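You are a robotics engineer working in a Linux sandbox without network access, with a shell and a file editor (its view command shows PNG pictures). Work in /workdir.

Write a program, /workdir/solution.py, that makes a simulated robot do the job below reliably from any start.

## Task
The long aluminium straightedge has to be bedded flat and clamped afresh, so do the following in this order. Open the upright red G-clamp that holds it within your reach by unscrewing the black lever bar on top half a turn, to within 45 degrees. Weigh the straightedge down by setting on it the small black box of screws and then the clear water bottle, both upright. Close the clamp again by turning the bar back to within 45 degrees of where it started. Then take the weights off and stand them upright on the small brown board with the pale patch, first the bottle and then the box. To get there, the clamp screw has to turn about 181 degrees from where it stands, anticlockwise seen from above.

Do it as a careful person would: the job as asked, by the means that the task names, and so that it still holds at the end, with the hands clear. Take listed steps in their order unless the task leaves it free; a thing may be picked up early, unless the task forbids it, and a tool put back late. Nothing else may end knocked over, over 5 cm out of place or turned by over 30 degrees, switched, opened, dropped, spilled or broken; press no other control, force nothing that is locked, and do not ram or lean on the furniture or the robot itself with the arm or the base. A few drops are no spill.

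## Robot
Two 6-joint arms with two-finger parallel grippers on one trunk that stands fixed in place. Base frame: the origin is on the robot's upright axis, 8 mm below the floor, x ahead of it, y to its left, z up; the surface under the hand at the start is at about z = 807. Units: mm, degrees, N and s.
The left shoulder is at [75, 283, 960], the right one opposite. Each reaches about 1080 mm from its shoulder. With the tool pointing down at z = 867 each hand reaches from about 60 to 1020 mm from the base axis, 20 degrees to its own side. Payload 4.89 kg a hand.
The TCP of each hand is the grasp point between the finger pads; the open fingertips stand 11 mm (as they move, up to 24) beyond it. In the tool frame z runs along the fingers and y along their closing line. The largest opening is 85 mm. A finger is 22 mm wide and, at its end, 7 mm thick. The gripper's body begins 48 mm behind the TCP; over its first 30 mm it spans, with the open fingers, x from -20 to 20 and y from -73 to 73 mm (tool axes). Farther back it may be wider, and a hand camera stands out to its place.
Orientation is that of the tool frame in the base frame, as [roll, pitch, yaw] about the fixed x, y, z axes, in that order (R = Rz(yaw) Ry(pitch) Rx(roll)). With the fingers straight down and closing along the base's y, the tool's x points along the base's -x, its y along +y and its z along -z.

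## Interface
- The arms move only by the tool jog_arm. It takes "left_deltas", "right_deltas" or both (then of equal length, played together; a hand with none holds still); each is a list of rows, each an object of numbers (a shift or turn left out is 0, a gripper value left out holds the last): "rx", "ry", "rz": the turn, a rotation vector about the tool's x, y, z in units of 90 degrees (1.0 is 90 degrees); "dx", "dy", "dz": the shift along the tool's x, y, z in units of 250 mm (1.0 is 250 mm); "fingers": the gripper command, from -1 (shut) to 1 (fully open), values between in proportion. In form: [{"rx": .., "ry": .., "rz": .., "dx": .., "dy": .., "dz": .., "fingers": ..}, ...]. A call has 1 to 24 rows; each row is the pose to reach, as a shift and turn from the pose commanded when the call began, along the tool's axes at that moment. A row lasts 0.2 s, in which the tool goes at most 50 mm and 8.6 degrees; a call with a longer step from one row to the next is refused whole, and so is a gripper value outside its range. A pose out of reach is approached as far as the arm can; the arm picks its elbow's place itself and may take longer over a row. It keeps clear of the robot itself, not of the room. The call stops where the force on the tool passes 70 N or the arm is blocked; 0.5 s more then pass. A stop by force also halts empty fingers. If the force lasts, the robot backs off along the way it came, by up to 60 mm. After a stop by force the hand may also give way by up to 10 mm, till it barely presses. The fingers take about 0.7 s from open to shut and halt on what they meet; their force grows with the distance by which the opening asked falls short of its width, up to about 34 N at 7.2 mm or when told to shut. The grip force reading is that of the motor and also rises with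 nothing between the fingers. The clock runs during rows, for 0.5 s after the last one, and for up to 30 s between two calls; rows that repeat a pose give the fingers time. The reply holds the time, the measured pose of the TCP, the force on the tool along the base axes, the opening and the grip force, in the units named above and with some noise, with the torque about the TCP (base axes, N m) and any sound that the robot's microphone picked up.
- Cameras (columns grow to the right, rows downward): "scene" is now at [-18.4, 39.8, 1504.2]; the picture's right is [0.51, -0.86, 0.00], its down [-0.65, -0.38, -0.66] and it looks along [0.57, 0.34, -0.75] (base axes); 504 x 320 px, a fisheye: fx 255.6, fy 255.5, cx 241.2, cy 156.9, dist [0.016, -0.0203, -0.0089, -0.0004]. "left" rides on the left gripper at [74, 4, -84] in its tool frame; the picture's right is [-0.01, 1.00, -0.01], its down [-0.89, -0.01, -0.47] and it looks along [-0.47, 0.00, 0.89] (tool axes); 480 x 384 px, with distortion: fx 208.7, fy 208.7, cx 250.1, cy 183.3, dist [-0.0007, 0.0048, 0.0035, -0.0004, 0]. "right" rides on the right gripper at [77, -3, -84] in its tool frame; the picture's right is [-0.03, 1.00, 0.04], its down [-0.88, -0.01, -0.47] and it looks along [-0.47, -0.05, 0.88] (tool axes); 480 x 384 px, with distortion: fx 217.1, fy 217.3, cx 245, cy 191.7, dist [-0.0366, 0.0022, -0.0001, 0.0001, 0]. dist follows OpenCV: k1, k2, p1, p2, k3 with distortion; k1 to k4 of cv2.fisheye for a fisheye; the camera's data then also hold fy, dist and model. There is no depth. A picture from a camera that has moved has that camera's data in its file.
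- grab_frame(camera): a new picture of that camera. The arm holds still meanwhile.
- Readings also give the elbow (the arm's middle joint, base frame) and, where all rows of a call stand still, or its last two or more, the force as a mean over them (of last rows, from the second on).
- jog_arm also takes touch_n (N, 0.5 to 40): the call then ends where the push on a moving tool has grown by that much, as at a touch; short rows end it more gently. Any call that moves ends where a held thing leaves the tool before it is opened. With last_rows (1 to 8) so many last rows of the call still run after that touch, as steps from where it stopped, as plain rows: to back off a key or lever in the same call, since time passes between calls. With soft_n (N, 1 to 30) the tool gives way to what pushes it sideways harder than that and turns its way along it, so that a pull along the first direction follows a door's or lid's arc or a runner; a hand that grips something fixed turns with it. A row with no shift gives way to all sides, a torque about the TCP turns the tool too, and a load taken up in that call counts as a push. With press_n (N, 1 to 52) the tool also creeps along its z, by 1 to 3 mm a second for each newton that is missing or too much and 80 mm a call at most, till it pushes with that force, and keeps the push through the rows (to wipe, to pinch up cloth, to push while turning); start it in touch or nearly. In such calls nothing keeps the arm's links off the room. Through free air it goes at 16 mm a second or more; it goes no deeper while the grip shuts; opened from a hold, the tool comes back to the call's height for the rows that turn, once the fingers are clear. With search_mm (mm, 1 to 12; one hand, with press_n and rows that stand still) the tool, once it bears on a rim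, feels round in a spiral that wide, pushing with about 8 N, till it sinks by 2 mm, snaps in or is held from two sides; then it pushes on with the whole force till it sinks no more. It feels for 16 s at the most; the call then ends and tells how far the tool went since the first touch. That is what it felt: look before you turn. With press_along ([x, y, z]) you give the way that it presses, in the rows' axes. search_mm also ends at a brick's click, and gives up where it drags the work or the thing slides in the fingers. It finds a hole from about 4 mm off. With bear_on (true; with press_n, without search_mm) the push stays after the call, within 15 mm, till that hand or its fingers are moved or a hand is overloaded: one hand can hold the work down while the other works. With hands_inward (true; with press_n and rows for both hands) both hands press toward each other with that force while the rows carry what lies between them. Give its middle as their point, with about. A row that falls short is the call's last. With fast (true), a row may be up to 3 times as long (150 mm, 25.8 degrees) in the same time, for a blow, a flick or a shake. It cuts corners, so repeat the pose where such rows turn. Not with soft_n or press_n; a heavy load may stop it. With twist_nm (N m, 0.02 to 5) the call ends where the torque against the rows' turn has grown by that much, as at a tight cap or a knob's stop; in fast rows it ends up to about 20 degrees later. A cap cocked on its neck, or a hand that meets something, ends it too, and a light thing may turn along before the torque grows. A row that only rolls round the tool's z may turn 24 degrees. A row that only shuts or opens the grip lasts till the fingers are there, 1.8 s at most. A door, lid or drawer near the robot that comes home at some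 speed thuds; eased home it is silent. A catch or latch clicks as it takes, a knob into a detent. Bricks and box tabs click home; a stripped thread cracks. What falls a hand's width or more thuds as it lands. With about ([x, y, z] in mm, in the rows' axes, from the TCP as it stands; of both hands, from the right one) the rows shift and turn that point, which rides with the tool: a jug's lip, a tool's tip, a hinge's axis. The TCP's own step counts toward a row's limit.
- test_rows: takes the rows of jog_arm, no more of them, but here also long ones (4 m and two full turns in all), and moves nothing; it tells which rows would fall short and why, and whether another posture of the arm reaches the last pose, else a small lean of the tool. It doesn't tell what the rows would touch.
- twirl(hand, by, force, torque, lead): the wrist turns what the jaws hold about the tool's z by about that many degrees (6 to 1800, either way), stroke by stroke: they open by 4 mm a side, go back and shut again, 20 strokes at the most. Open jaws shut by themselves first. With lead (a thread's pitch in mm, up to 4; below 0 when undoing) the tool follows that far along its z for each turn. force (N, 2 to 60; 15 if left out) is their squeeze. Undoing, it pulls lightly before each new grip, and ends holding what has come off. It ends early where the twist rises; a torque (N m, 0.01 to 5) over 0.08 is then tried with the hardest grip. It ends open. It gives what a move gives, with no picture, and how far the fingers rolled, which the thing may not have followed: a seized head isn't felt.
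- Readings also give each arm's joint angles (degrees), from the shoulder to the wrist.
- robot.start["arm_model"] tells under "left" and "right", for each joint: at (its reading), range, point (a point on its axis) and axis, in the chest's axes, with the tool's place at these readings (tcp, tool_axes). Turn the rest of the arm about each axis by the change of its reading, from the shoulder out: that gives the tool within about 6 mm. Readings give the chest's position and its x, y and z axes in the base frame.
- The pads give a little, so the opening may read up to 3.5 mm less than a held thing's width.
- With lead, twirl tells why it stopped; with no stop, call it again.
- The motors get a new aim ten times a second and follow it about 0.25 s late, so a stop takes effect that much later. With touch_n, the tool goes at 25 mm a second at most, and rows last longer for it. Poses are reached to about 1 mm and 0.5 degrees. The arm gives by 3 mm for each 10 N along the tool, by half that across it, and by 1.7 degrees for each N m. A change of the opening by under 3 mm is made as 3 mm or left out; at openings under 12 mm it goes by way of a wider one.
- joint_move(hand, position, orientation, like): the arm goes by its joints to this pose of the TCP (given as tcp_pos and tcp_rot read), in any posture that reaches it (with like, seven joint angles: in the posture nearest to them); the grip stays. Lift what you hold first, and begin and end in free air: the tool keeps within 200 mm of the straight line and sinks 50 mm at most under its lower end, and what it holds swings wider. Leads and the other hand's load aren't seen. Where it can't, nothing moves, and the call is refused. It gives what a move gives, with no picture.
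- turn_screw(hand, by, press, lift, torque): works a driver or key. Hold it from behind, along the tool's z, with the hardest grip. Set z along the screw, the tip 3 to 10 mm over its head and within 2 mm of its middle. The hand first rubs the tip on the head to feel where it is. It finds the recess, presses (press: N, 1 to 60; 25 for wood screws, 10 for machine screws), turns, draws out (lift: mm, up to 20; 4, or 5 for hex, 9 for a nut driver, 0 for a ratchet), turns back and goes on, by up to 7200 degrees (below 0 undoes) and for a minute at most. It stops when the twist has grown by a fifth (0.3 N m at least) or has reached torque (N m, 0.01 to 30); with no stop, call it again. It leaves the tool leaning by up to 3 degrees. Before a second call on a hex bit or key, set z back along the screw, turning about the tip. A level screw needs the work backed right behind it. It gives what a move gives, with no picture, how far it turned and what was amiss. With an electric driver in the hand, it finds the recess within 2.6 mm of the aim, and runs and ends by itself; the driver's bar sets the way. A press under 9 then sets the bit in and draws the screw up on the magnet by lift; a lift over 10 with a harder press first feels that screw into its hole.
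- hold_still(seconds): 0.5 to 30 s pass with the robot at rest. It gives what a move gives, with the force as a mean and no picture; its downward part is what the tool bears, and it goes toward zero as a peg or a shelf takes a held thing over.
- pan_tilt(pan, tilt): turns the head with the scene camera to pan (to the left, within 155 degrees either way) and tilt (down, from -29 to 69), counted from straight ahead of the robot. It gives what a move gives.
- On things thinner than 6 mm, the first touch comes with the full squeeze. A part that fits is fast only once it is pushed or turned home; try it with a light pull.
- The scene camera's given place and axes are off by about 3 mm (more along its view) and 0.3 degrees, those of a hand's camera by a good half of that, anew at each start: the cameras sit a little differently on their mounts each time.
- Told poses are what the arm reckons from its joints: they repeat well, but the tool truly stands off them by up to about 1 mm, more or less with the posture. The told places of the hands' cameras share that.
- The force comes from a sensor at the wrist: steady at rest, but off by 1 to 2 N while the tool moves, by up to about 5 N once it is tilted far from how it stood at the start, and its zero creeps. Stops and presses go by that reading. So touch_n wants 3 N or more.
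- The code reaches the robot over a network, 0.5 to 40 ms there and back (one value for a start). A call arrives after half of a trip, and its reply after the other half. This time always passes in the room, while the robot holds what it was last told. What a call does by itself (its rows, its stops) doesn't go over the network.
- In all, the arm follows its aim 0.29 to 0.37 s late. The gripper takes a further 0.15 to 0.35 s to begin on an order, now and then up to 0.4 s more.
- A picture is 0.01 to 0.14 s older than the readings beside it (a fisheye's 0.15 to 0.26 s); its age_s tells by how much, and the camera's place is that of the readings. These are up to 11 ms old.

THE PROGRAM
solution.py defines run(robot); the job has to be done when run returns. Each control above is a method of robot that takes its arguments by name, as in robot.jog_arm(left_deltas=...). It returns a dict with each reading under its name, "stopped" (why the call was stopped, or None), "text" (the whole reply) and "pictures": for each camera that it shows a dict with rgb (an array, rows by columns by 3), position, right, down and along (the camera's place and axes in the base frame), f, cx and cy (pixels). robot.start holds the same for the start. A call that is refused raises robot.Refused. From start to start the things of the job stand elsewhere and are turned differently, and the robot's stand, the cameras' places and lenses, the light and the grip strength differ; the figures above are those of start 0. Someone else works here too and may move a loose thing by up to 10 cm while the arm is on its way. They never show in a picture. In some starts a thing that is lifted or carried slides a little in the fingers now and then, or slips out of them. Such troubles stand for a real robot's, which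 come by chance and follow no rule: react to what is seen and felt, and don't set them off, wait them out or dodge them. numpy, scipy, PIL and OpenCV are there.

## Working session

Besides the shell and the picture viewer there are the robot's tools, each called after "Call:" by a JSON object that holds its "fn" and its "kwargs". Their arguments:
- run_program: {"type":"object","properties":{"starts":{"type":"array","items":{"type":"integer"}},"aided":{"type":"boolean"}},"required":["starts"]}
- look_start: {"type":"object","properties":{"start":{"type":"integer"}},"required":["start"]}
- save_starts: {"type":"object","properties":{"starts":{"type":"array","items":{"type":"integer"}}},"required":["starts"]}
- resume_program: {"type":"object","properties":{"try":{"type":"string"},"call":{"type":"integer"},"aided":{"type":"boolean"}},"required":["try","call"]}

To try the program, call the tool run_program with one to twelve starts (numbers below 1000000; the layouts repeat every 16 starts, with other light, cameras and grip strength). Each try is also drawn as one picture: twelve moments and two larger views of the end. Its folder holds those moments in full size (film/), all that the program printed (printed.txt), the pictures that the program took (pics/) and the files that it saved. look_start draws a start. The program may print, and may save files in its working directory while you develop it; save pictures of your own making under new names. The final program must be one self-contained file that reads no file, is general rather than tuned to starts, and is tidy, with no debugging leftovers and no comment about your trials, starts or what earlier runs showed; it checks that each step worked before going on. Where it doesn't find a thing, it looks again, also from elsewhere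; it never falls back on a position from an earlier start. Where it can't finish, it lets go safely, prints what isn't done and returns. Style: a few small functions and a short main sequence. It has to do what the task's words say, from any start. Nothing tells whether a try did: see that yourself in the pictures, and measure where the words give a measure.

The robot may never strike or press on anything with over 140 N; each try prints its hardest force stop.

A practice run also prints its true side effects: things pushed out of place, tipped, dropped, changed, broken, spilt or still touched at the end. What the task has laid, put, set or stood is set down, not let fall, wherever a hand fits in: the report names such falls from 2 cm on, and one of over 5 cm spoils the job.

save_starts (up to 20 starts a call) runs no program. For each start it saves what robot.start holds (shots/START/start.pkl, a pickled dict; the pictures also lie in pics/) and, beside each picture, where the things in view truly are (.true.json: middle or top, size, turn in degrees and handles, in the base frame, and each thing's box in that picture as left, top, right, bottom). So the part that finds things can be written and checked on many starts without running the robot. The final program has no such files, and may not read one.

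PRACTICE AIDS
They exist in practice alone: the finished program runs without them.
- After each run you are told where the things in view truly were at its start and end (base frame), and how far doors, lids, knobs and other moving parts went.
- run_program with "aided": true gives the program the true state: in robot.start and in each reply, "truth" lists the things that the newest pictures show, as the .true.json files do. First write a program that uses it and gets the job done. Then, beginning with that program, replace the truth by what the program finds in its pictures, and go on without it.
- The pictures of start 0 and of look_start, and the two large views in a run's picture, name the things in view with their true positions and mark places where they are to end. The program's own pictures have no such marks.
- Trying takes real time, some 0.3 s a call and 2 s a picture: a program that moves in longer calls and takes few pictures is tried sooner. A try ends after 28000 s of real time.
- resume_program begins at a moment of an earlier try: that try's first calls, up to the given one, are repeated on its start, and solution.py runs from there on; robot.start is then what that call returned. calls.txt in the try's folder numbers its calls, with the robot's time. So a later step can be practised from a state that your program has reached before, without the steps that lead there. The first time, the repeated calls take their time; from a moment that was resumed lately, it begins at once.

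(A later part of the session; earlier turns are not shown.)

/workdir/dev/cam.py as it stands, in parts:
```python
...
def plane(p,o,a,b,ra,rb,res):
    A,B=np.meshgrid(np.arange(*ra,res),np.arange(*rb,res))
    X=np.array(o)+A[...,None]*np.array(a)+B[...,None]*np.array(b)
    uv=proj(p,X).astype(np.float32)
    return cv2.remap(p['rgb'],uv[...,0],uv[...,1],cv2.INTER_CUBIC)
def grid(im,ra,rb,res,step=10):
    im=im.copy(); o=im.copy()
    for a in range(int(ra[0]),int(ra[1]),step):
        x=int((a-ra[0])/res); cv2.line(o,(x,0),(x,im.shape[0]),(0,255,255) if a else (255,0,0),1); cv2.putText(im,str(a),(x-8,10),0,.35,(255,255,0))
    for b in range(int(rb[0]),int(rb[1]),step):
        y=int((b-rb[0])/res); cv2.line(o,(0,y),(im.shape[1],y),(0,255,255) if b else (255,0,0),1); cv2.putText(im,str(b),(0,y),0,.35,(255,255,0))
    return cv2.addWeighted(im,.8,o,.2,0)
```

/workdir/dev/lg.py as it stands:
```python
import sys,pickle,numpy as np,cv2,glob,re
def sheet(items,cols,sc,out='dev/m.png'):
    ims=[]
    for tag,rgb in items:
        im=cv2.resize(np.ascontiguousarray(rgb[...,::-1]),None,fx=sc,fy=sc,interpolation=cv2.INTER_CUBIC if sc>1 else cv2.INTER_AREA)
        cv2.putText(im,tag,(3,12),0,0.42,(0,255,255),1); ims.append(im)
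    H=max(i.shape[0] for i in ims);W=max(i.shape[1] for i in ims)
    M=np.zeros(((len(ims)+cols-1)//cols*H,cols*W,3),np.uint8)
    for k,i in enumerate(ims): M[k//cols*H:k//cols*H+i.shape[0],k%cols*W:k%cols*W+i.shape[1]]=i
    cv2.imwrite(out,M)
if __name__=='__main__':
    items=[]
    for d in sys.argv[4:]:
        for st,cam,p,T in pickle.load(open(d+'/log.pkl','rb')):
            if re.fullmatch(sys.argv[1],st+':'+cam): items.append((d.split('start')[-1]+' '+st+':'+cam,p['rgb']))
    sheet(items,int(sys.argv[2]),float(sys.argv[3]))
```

View /workdir/dev/m.png

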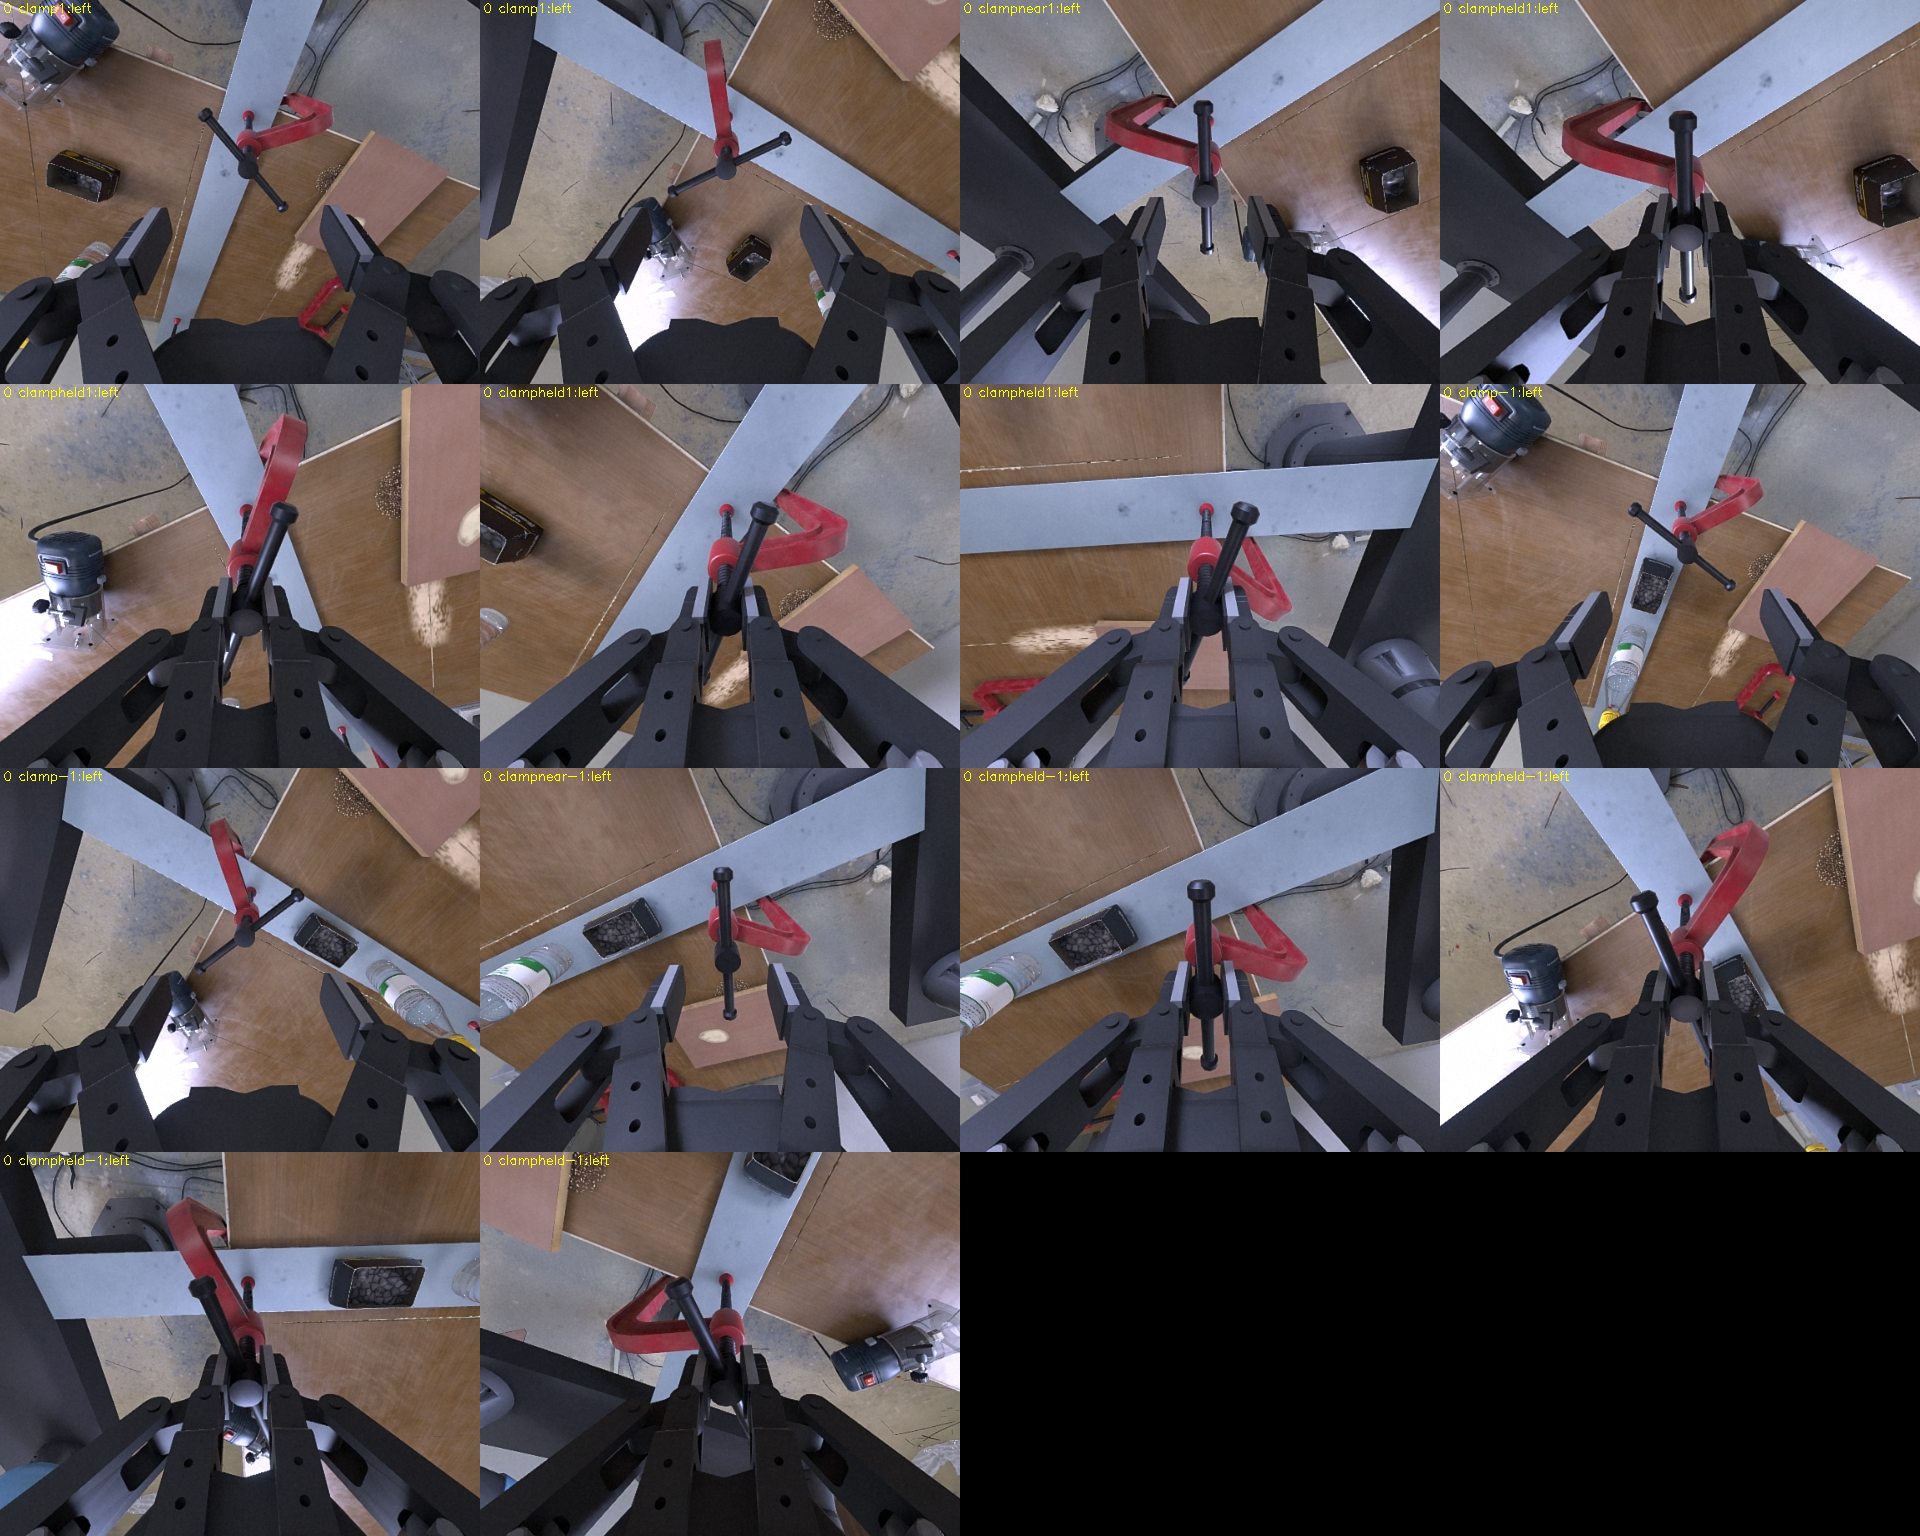

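```bash
cd /workdir && python dev/lg.py '(box|bottle)_(left|right)_(150|70|260|160|85|set):.*' 4 1.0 runs/007_start5
```

```text
(no output)
```

View /workdir/dev/m.png

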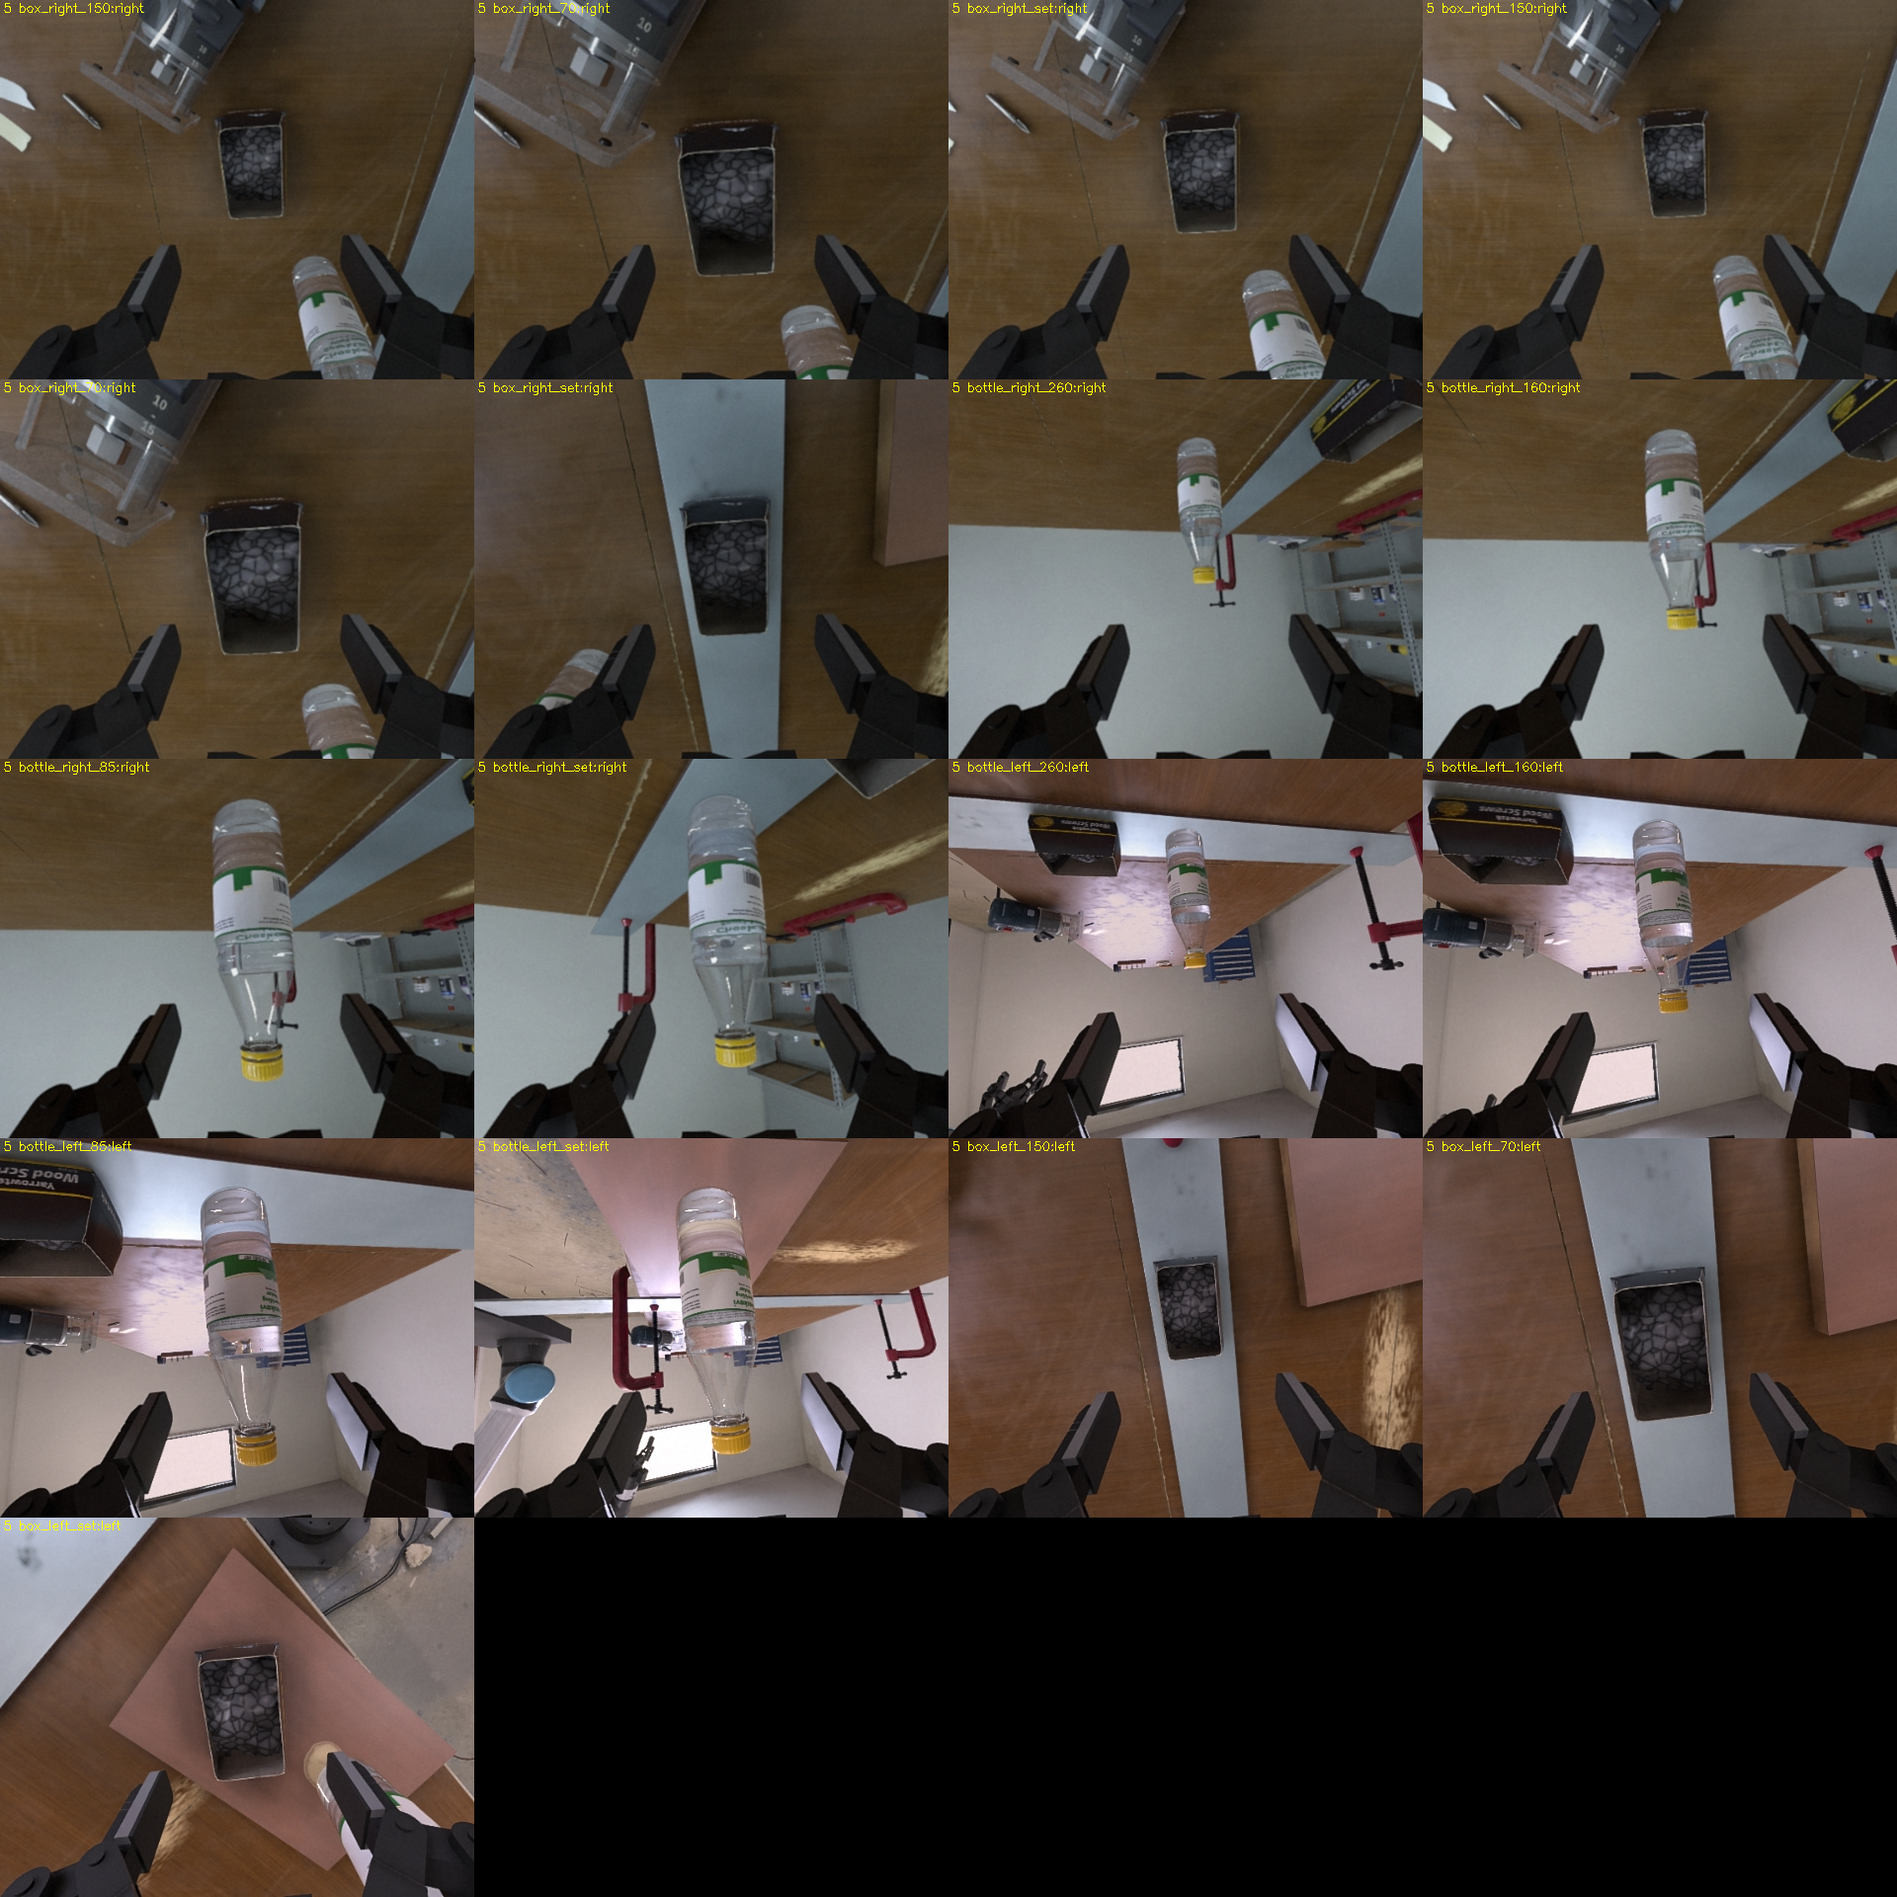

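```bash
cd /workdir && cat > dev/data.py <<'E'
import pickle,glob,numpy as np,re
RUNS=sorted(glob.glob('/workdir/runs/00[678]_start*'),key=lambda d:int(d.split('start')[-1]))
def load(d): return pickle.load(open(d+'/log.pkl','rb'))
def pick(L,pat): return [(p,T) for s,c,p,T in L if re.fullmatch(pat,s+':'+c)]
def brg(v): return np.degrees(np.arctan2(v[1],v[0]))
def true(T,name):
    if name=='clamp':
        c=T['clamp screw']; p=np.array(c['pivot']); hub=p+(np.array(c['centre'])-p)*1.5
        fr=T['near g-clamp']['yaw']+180
        return np.r_[hub,fr+c['now']-3655.5-70.5,fr,(p-hub)[:2]]
    t=T[dict(box='box of wood screws',bottle='water bottle',board='laminated test board',rule='aluminium straightedge',router='trim router')[name]]
    if name in('board','rule'): return np.r_[t['centre'][:2],t['foot_top_z'][1],t['yaw']+(90 if name=='rule' else 0)]
    return np.r_[t['centre'][:2],t['foot_top_z'][0],t['yaw']-(90 if name=='router' else 0)]
E
cat > dev/t3.py <<'E'
import sys; sys.path.insert(0,'dev')
from data import *; from cam import *; from lg import sheet
items=[]
h=lambda a:np.array([np.cos(np.radians(a)),np.sin(np.radians(a)),0])
for d in [RUNS[0],RUNS[5],RUNS[11]]:
    L=load(d)
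    for pat in ['survey:right','bottle_left_set:left']:
        p,T=pick(L,pat)[0]; c=true(T,'clamp')
        ra,rb=(-40,140),(-20,270)
        items.append((pat,grid(plane(p,c[:3],h(c[4]),[0,0,-1],ra,rb,.6),ra,rb,.6,20)))
for d in [RUNS[0],RUNS[5],RUNS[11]]:
    L=load(d)
    for pat,z in [('box_right_70:right',52),('box_left_70:left',52)]:
        p,T=pick(L,pat)[0]; c=true(T,'box')
        ra,rb=(-40,40),(-70,70)
        items.append((pat,grid(plane(p,c[:3]+[0,0,z],h(c[3]+90),h(c[3]),ra,rb,.29),ra,rb,.29,10)))
for d in [RUNS[0],RUNS[5],RUNS[11]]:
    L=load(d)
    for pat in ['bottle_right_85:right','bottle_left_85:left']:
        p,T=pick(L,pat)[0]; c=true(T,'bottle')
        ra,rb=(-60,60),(-10,240)
        items.append((pat,grid(plane(p,c[:3],h(brg(c[:3]-p['position'])+90),[0,0,1],ra,rb,.52),ra,rb,.52,10)))
sheet(items,6,1)
for d in RUNS:
    T=load(d)[2][3]; print(d[-7:],[T[n]['size'] for n in ('box of wood screws','water bottle','laminated test board','aluminium straightedge','near g-clamp')])
E
python dev/t3.py
```

```text
Traceback (most recent call last):
  File "/workdir/dev/t3.py", line 6, in <module>
    L=load(d)
  File "/workdir/dev/cam.py", line 4, in load
    d=json.load(open(path.replace('.png','.json')))
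                ~~~~^^^^^^^^^^^^^^^^^^^^^^^^^^^^^^
IsADirectoryError: [Errno 21] Is a directory: '/workdir/runs/007_start0'
```

View /workdir/dev/m.png

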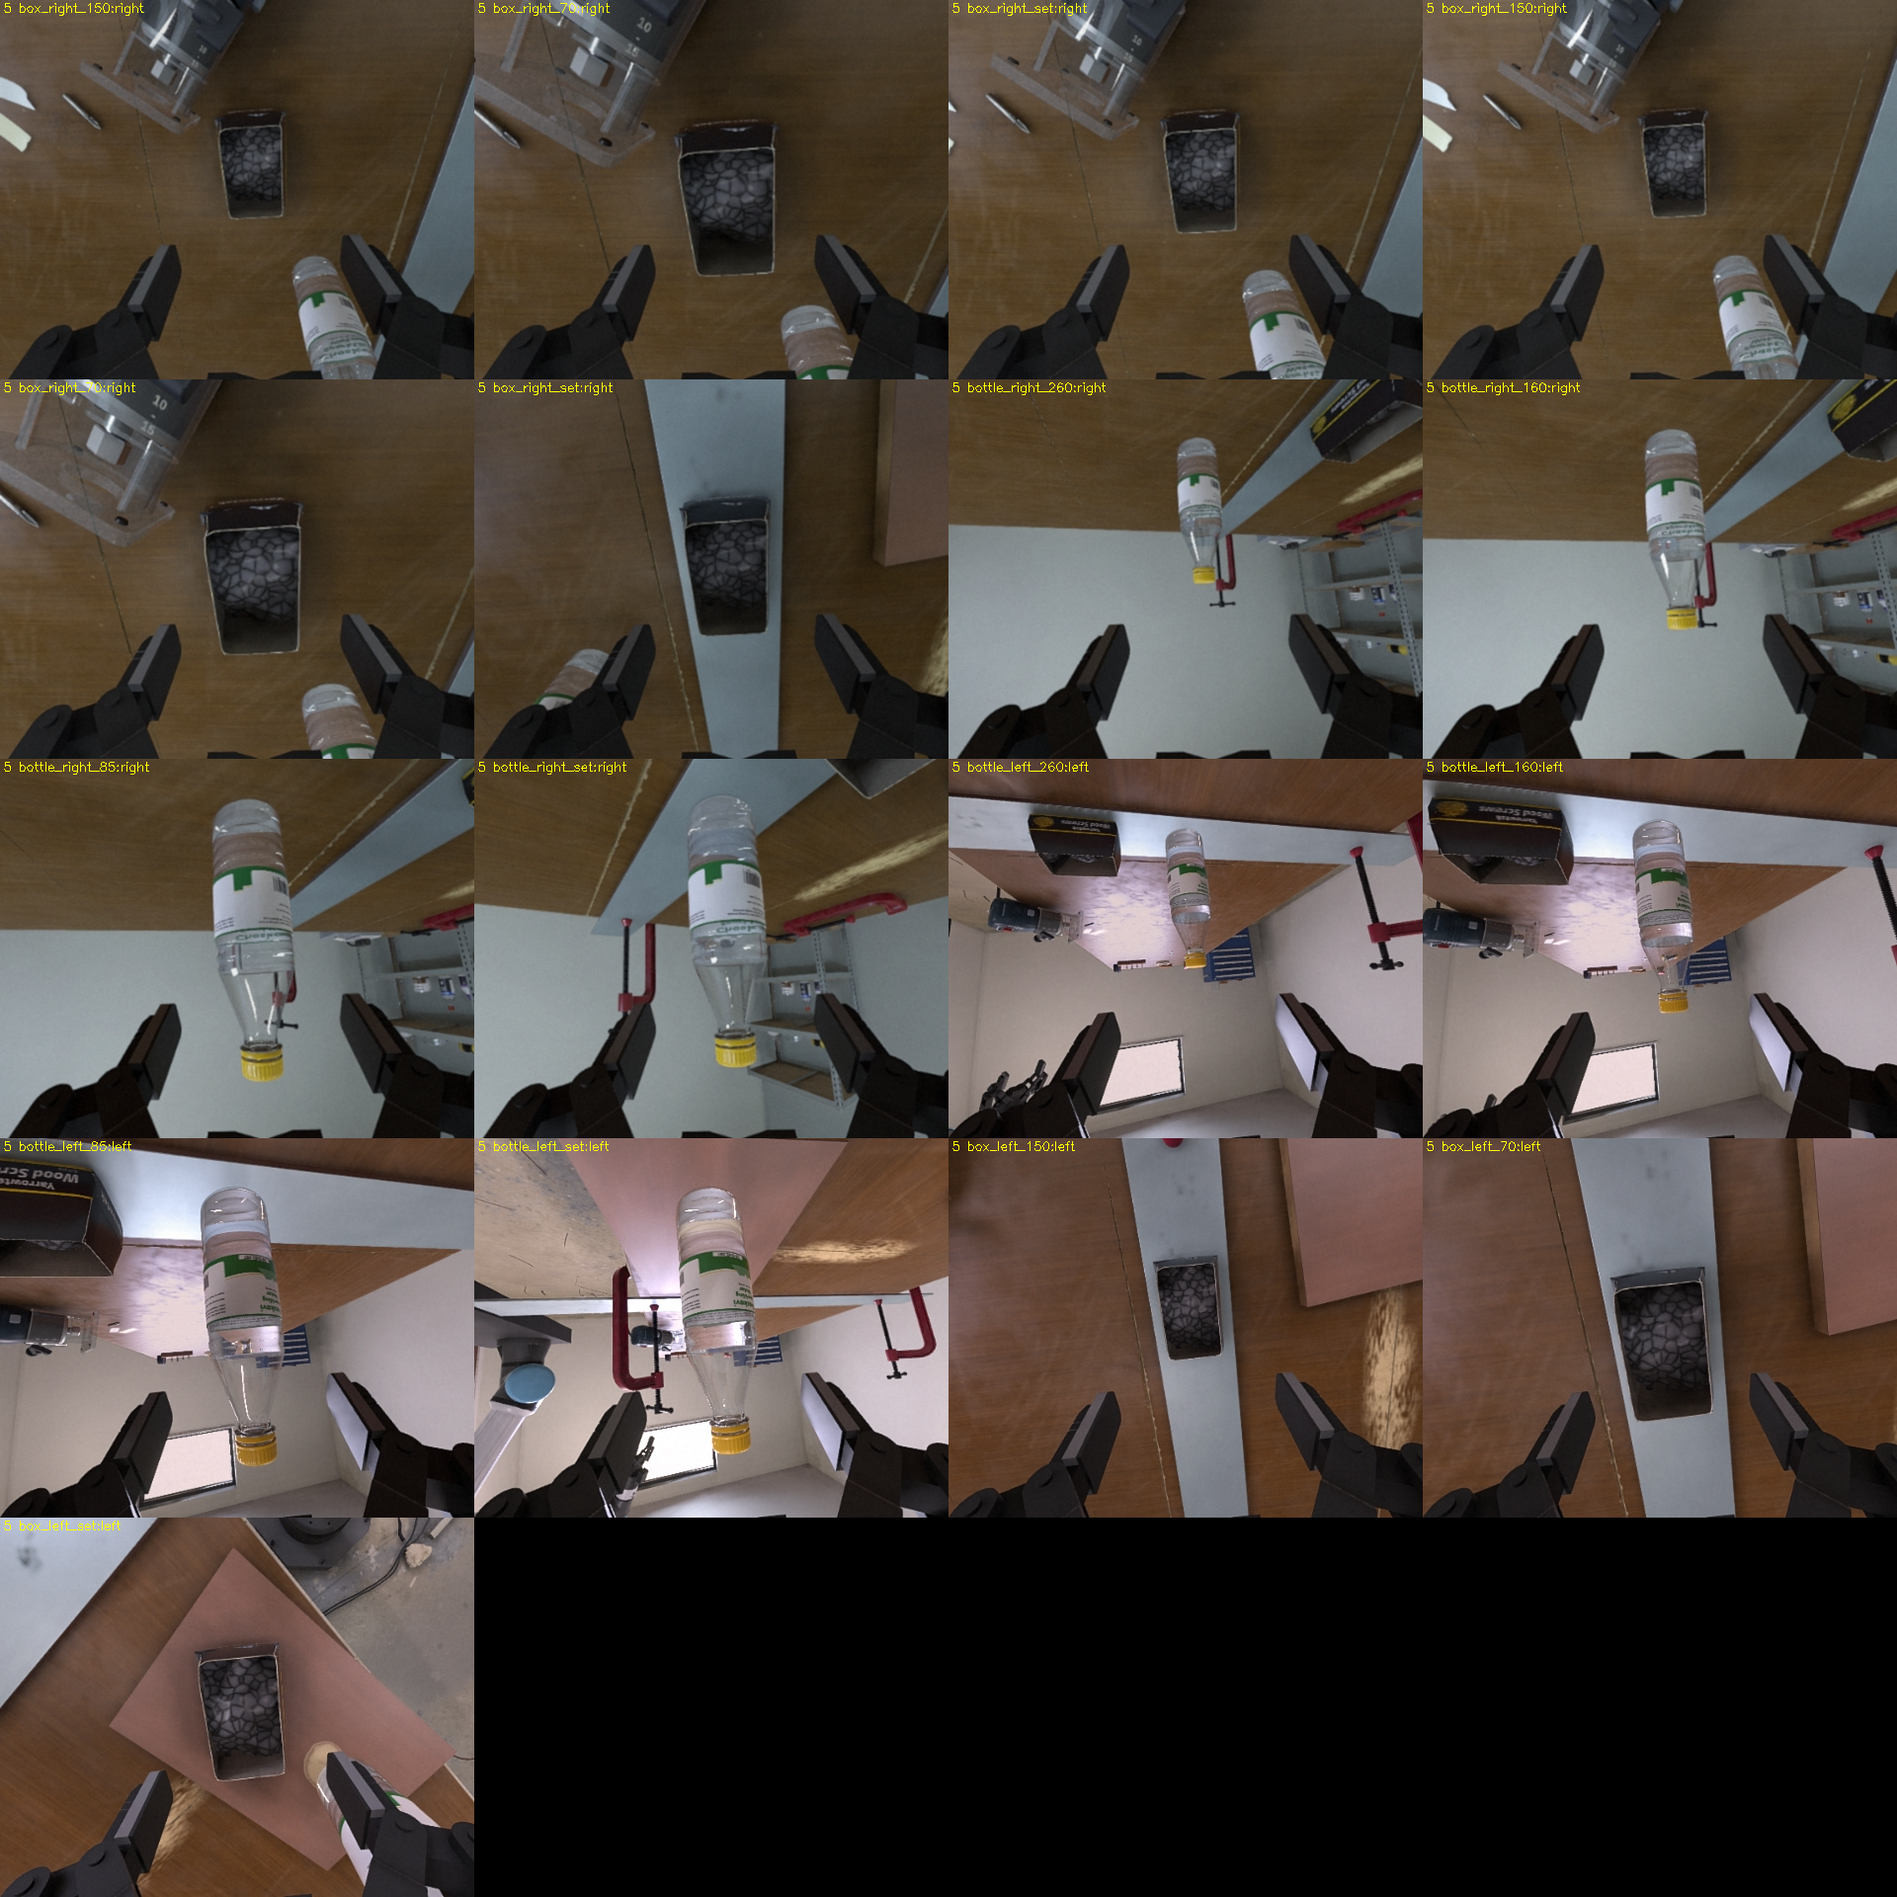

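```bash
cd /workdir && sed -i 's/from data import \*; from cam import \*/from cam import *; from data import */' dev/t3.py && python dev/t3.py | sort -k2 | uniq -f1 -c
```

```text
     18 _start0 [[112.0, 72.0, 52.0], [64.0, 64.0, 213.0], [300.0, 200.0, 18.0], [100.0, 1200.0, 6.0], [118.0, 28.0, 274.0]]
```

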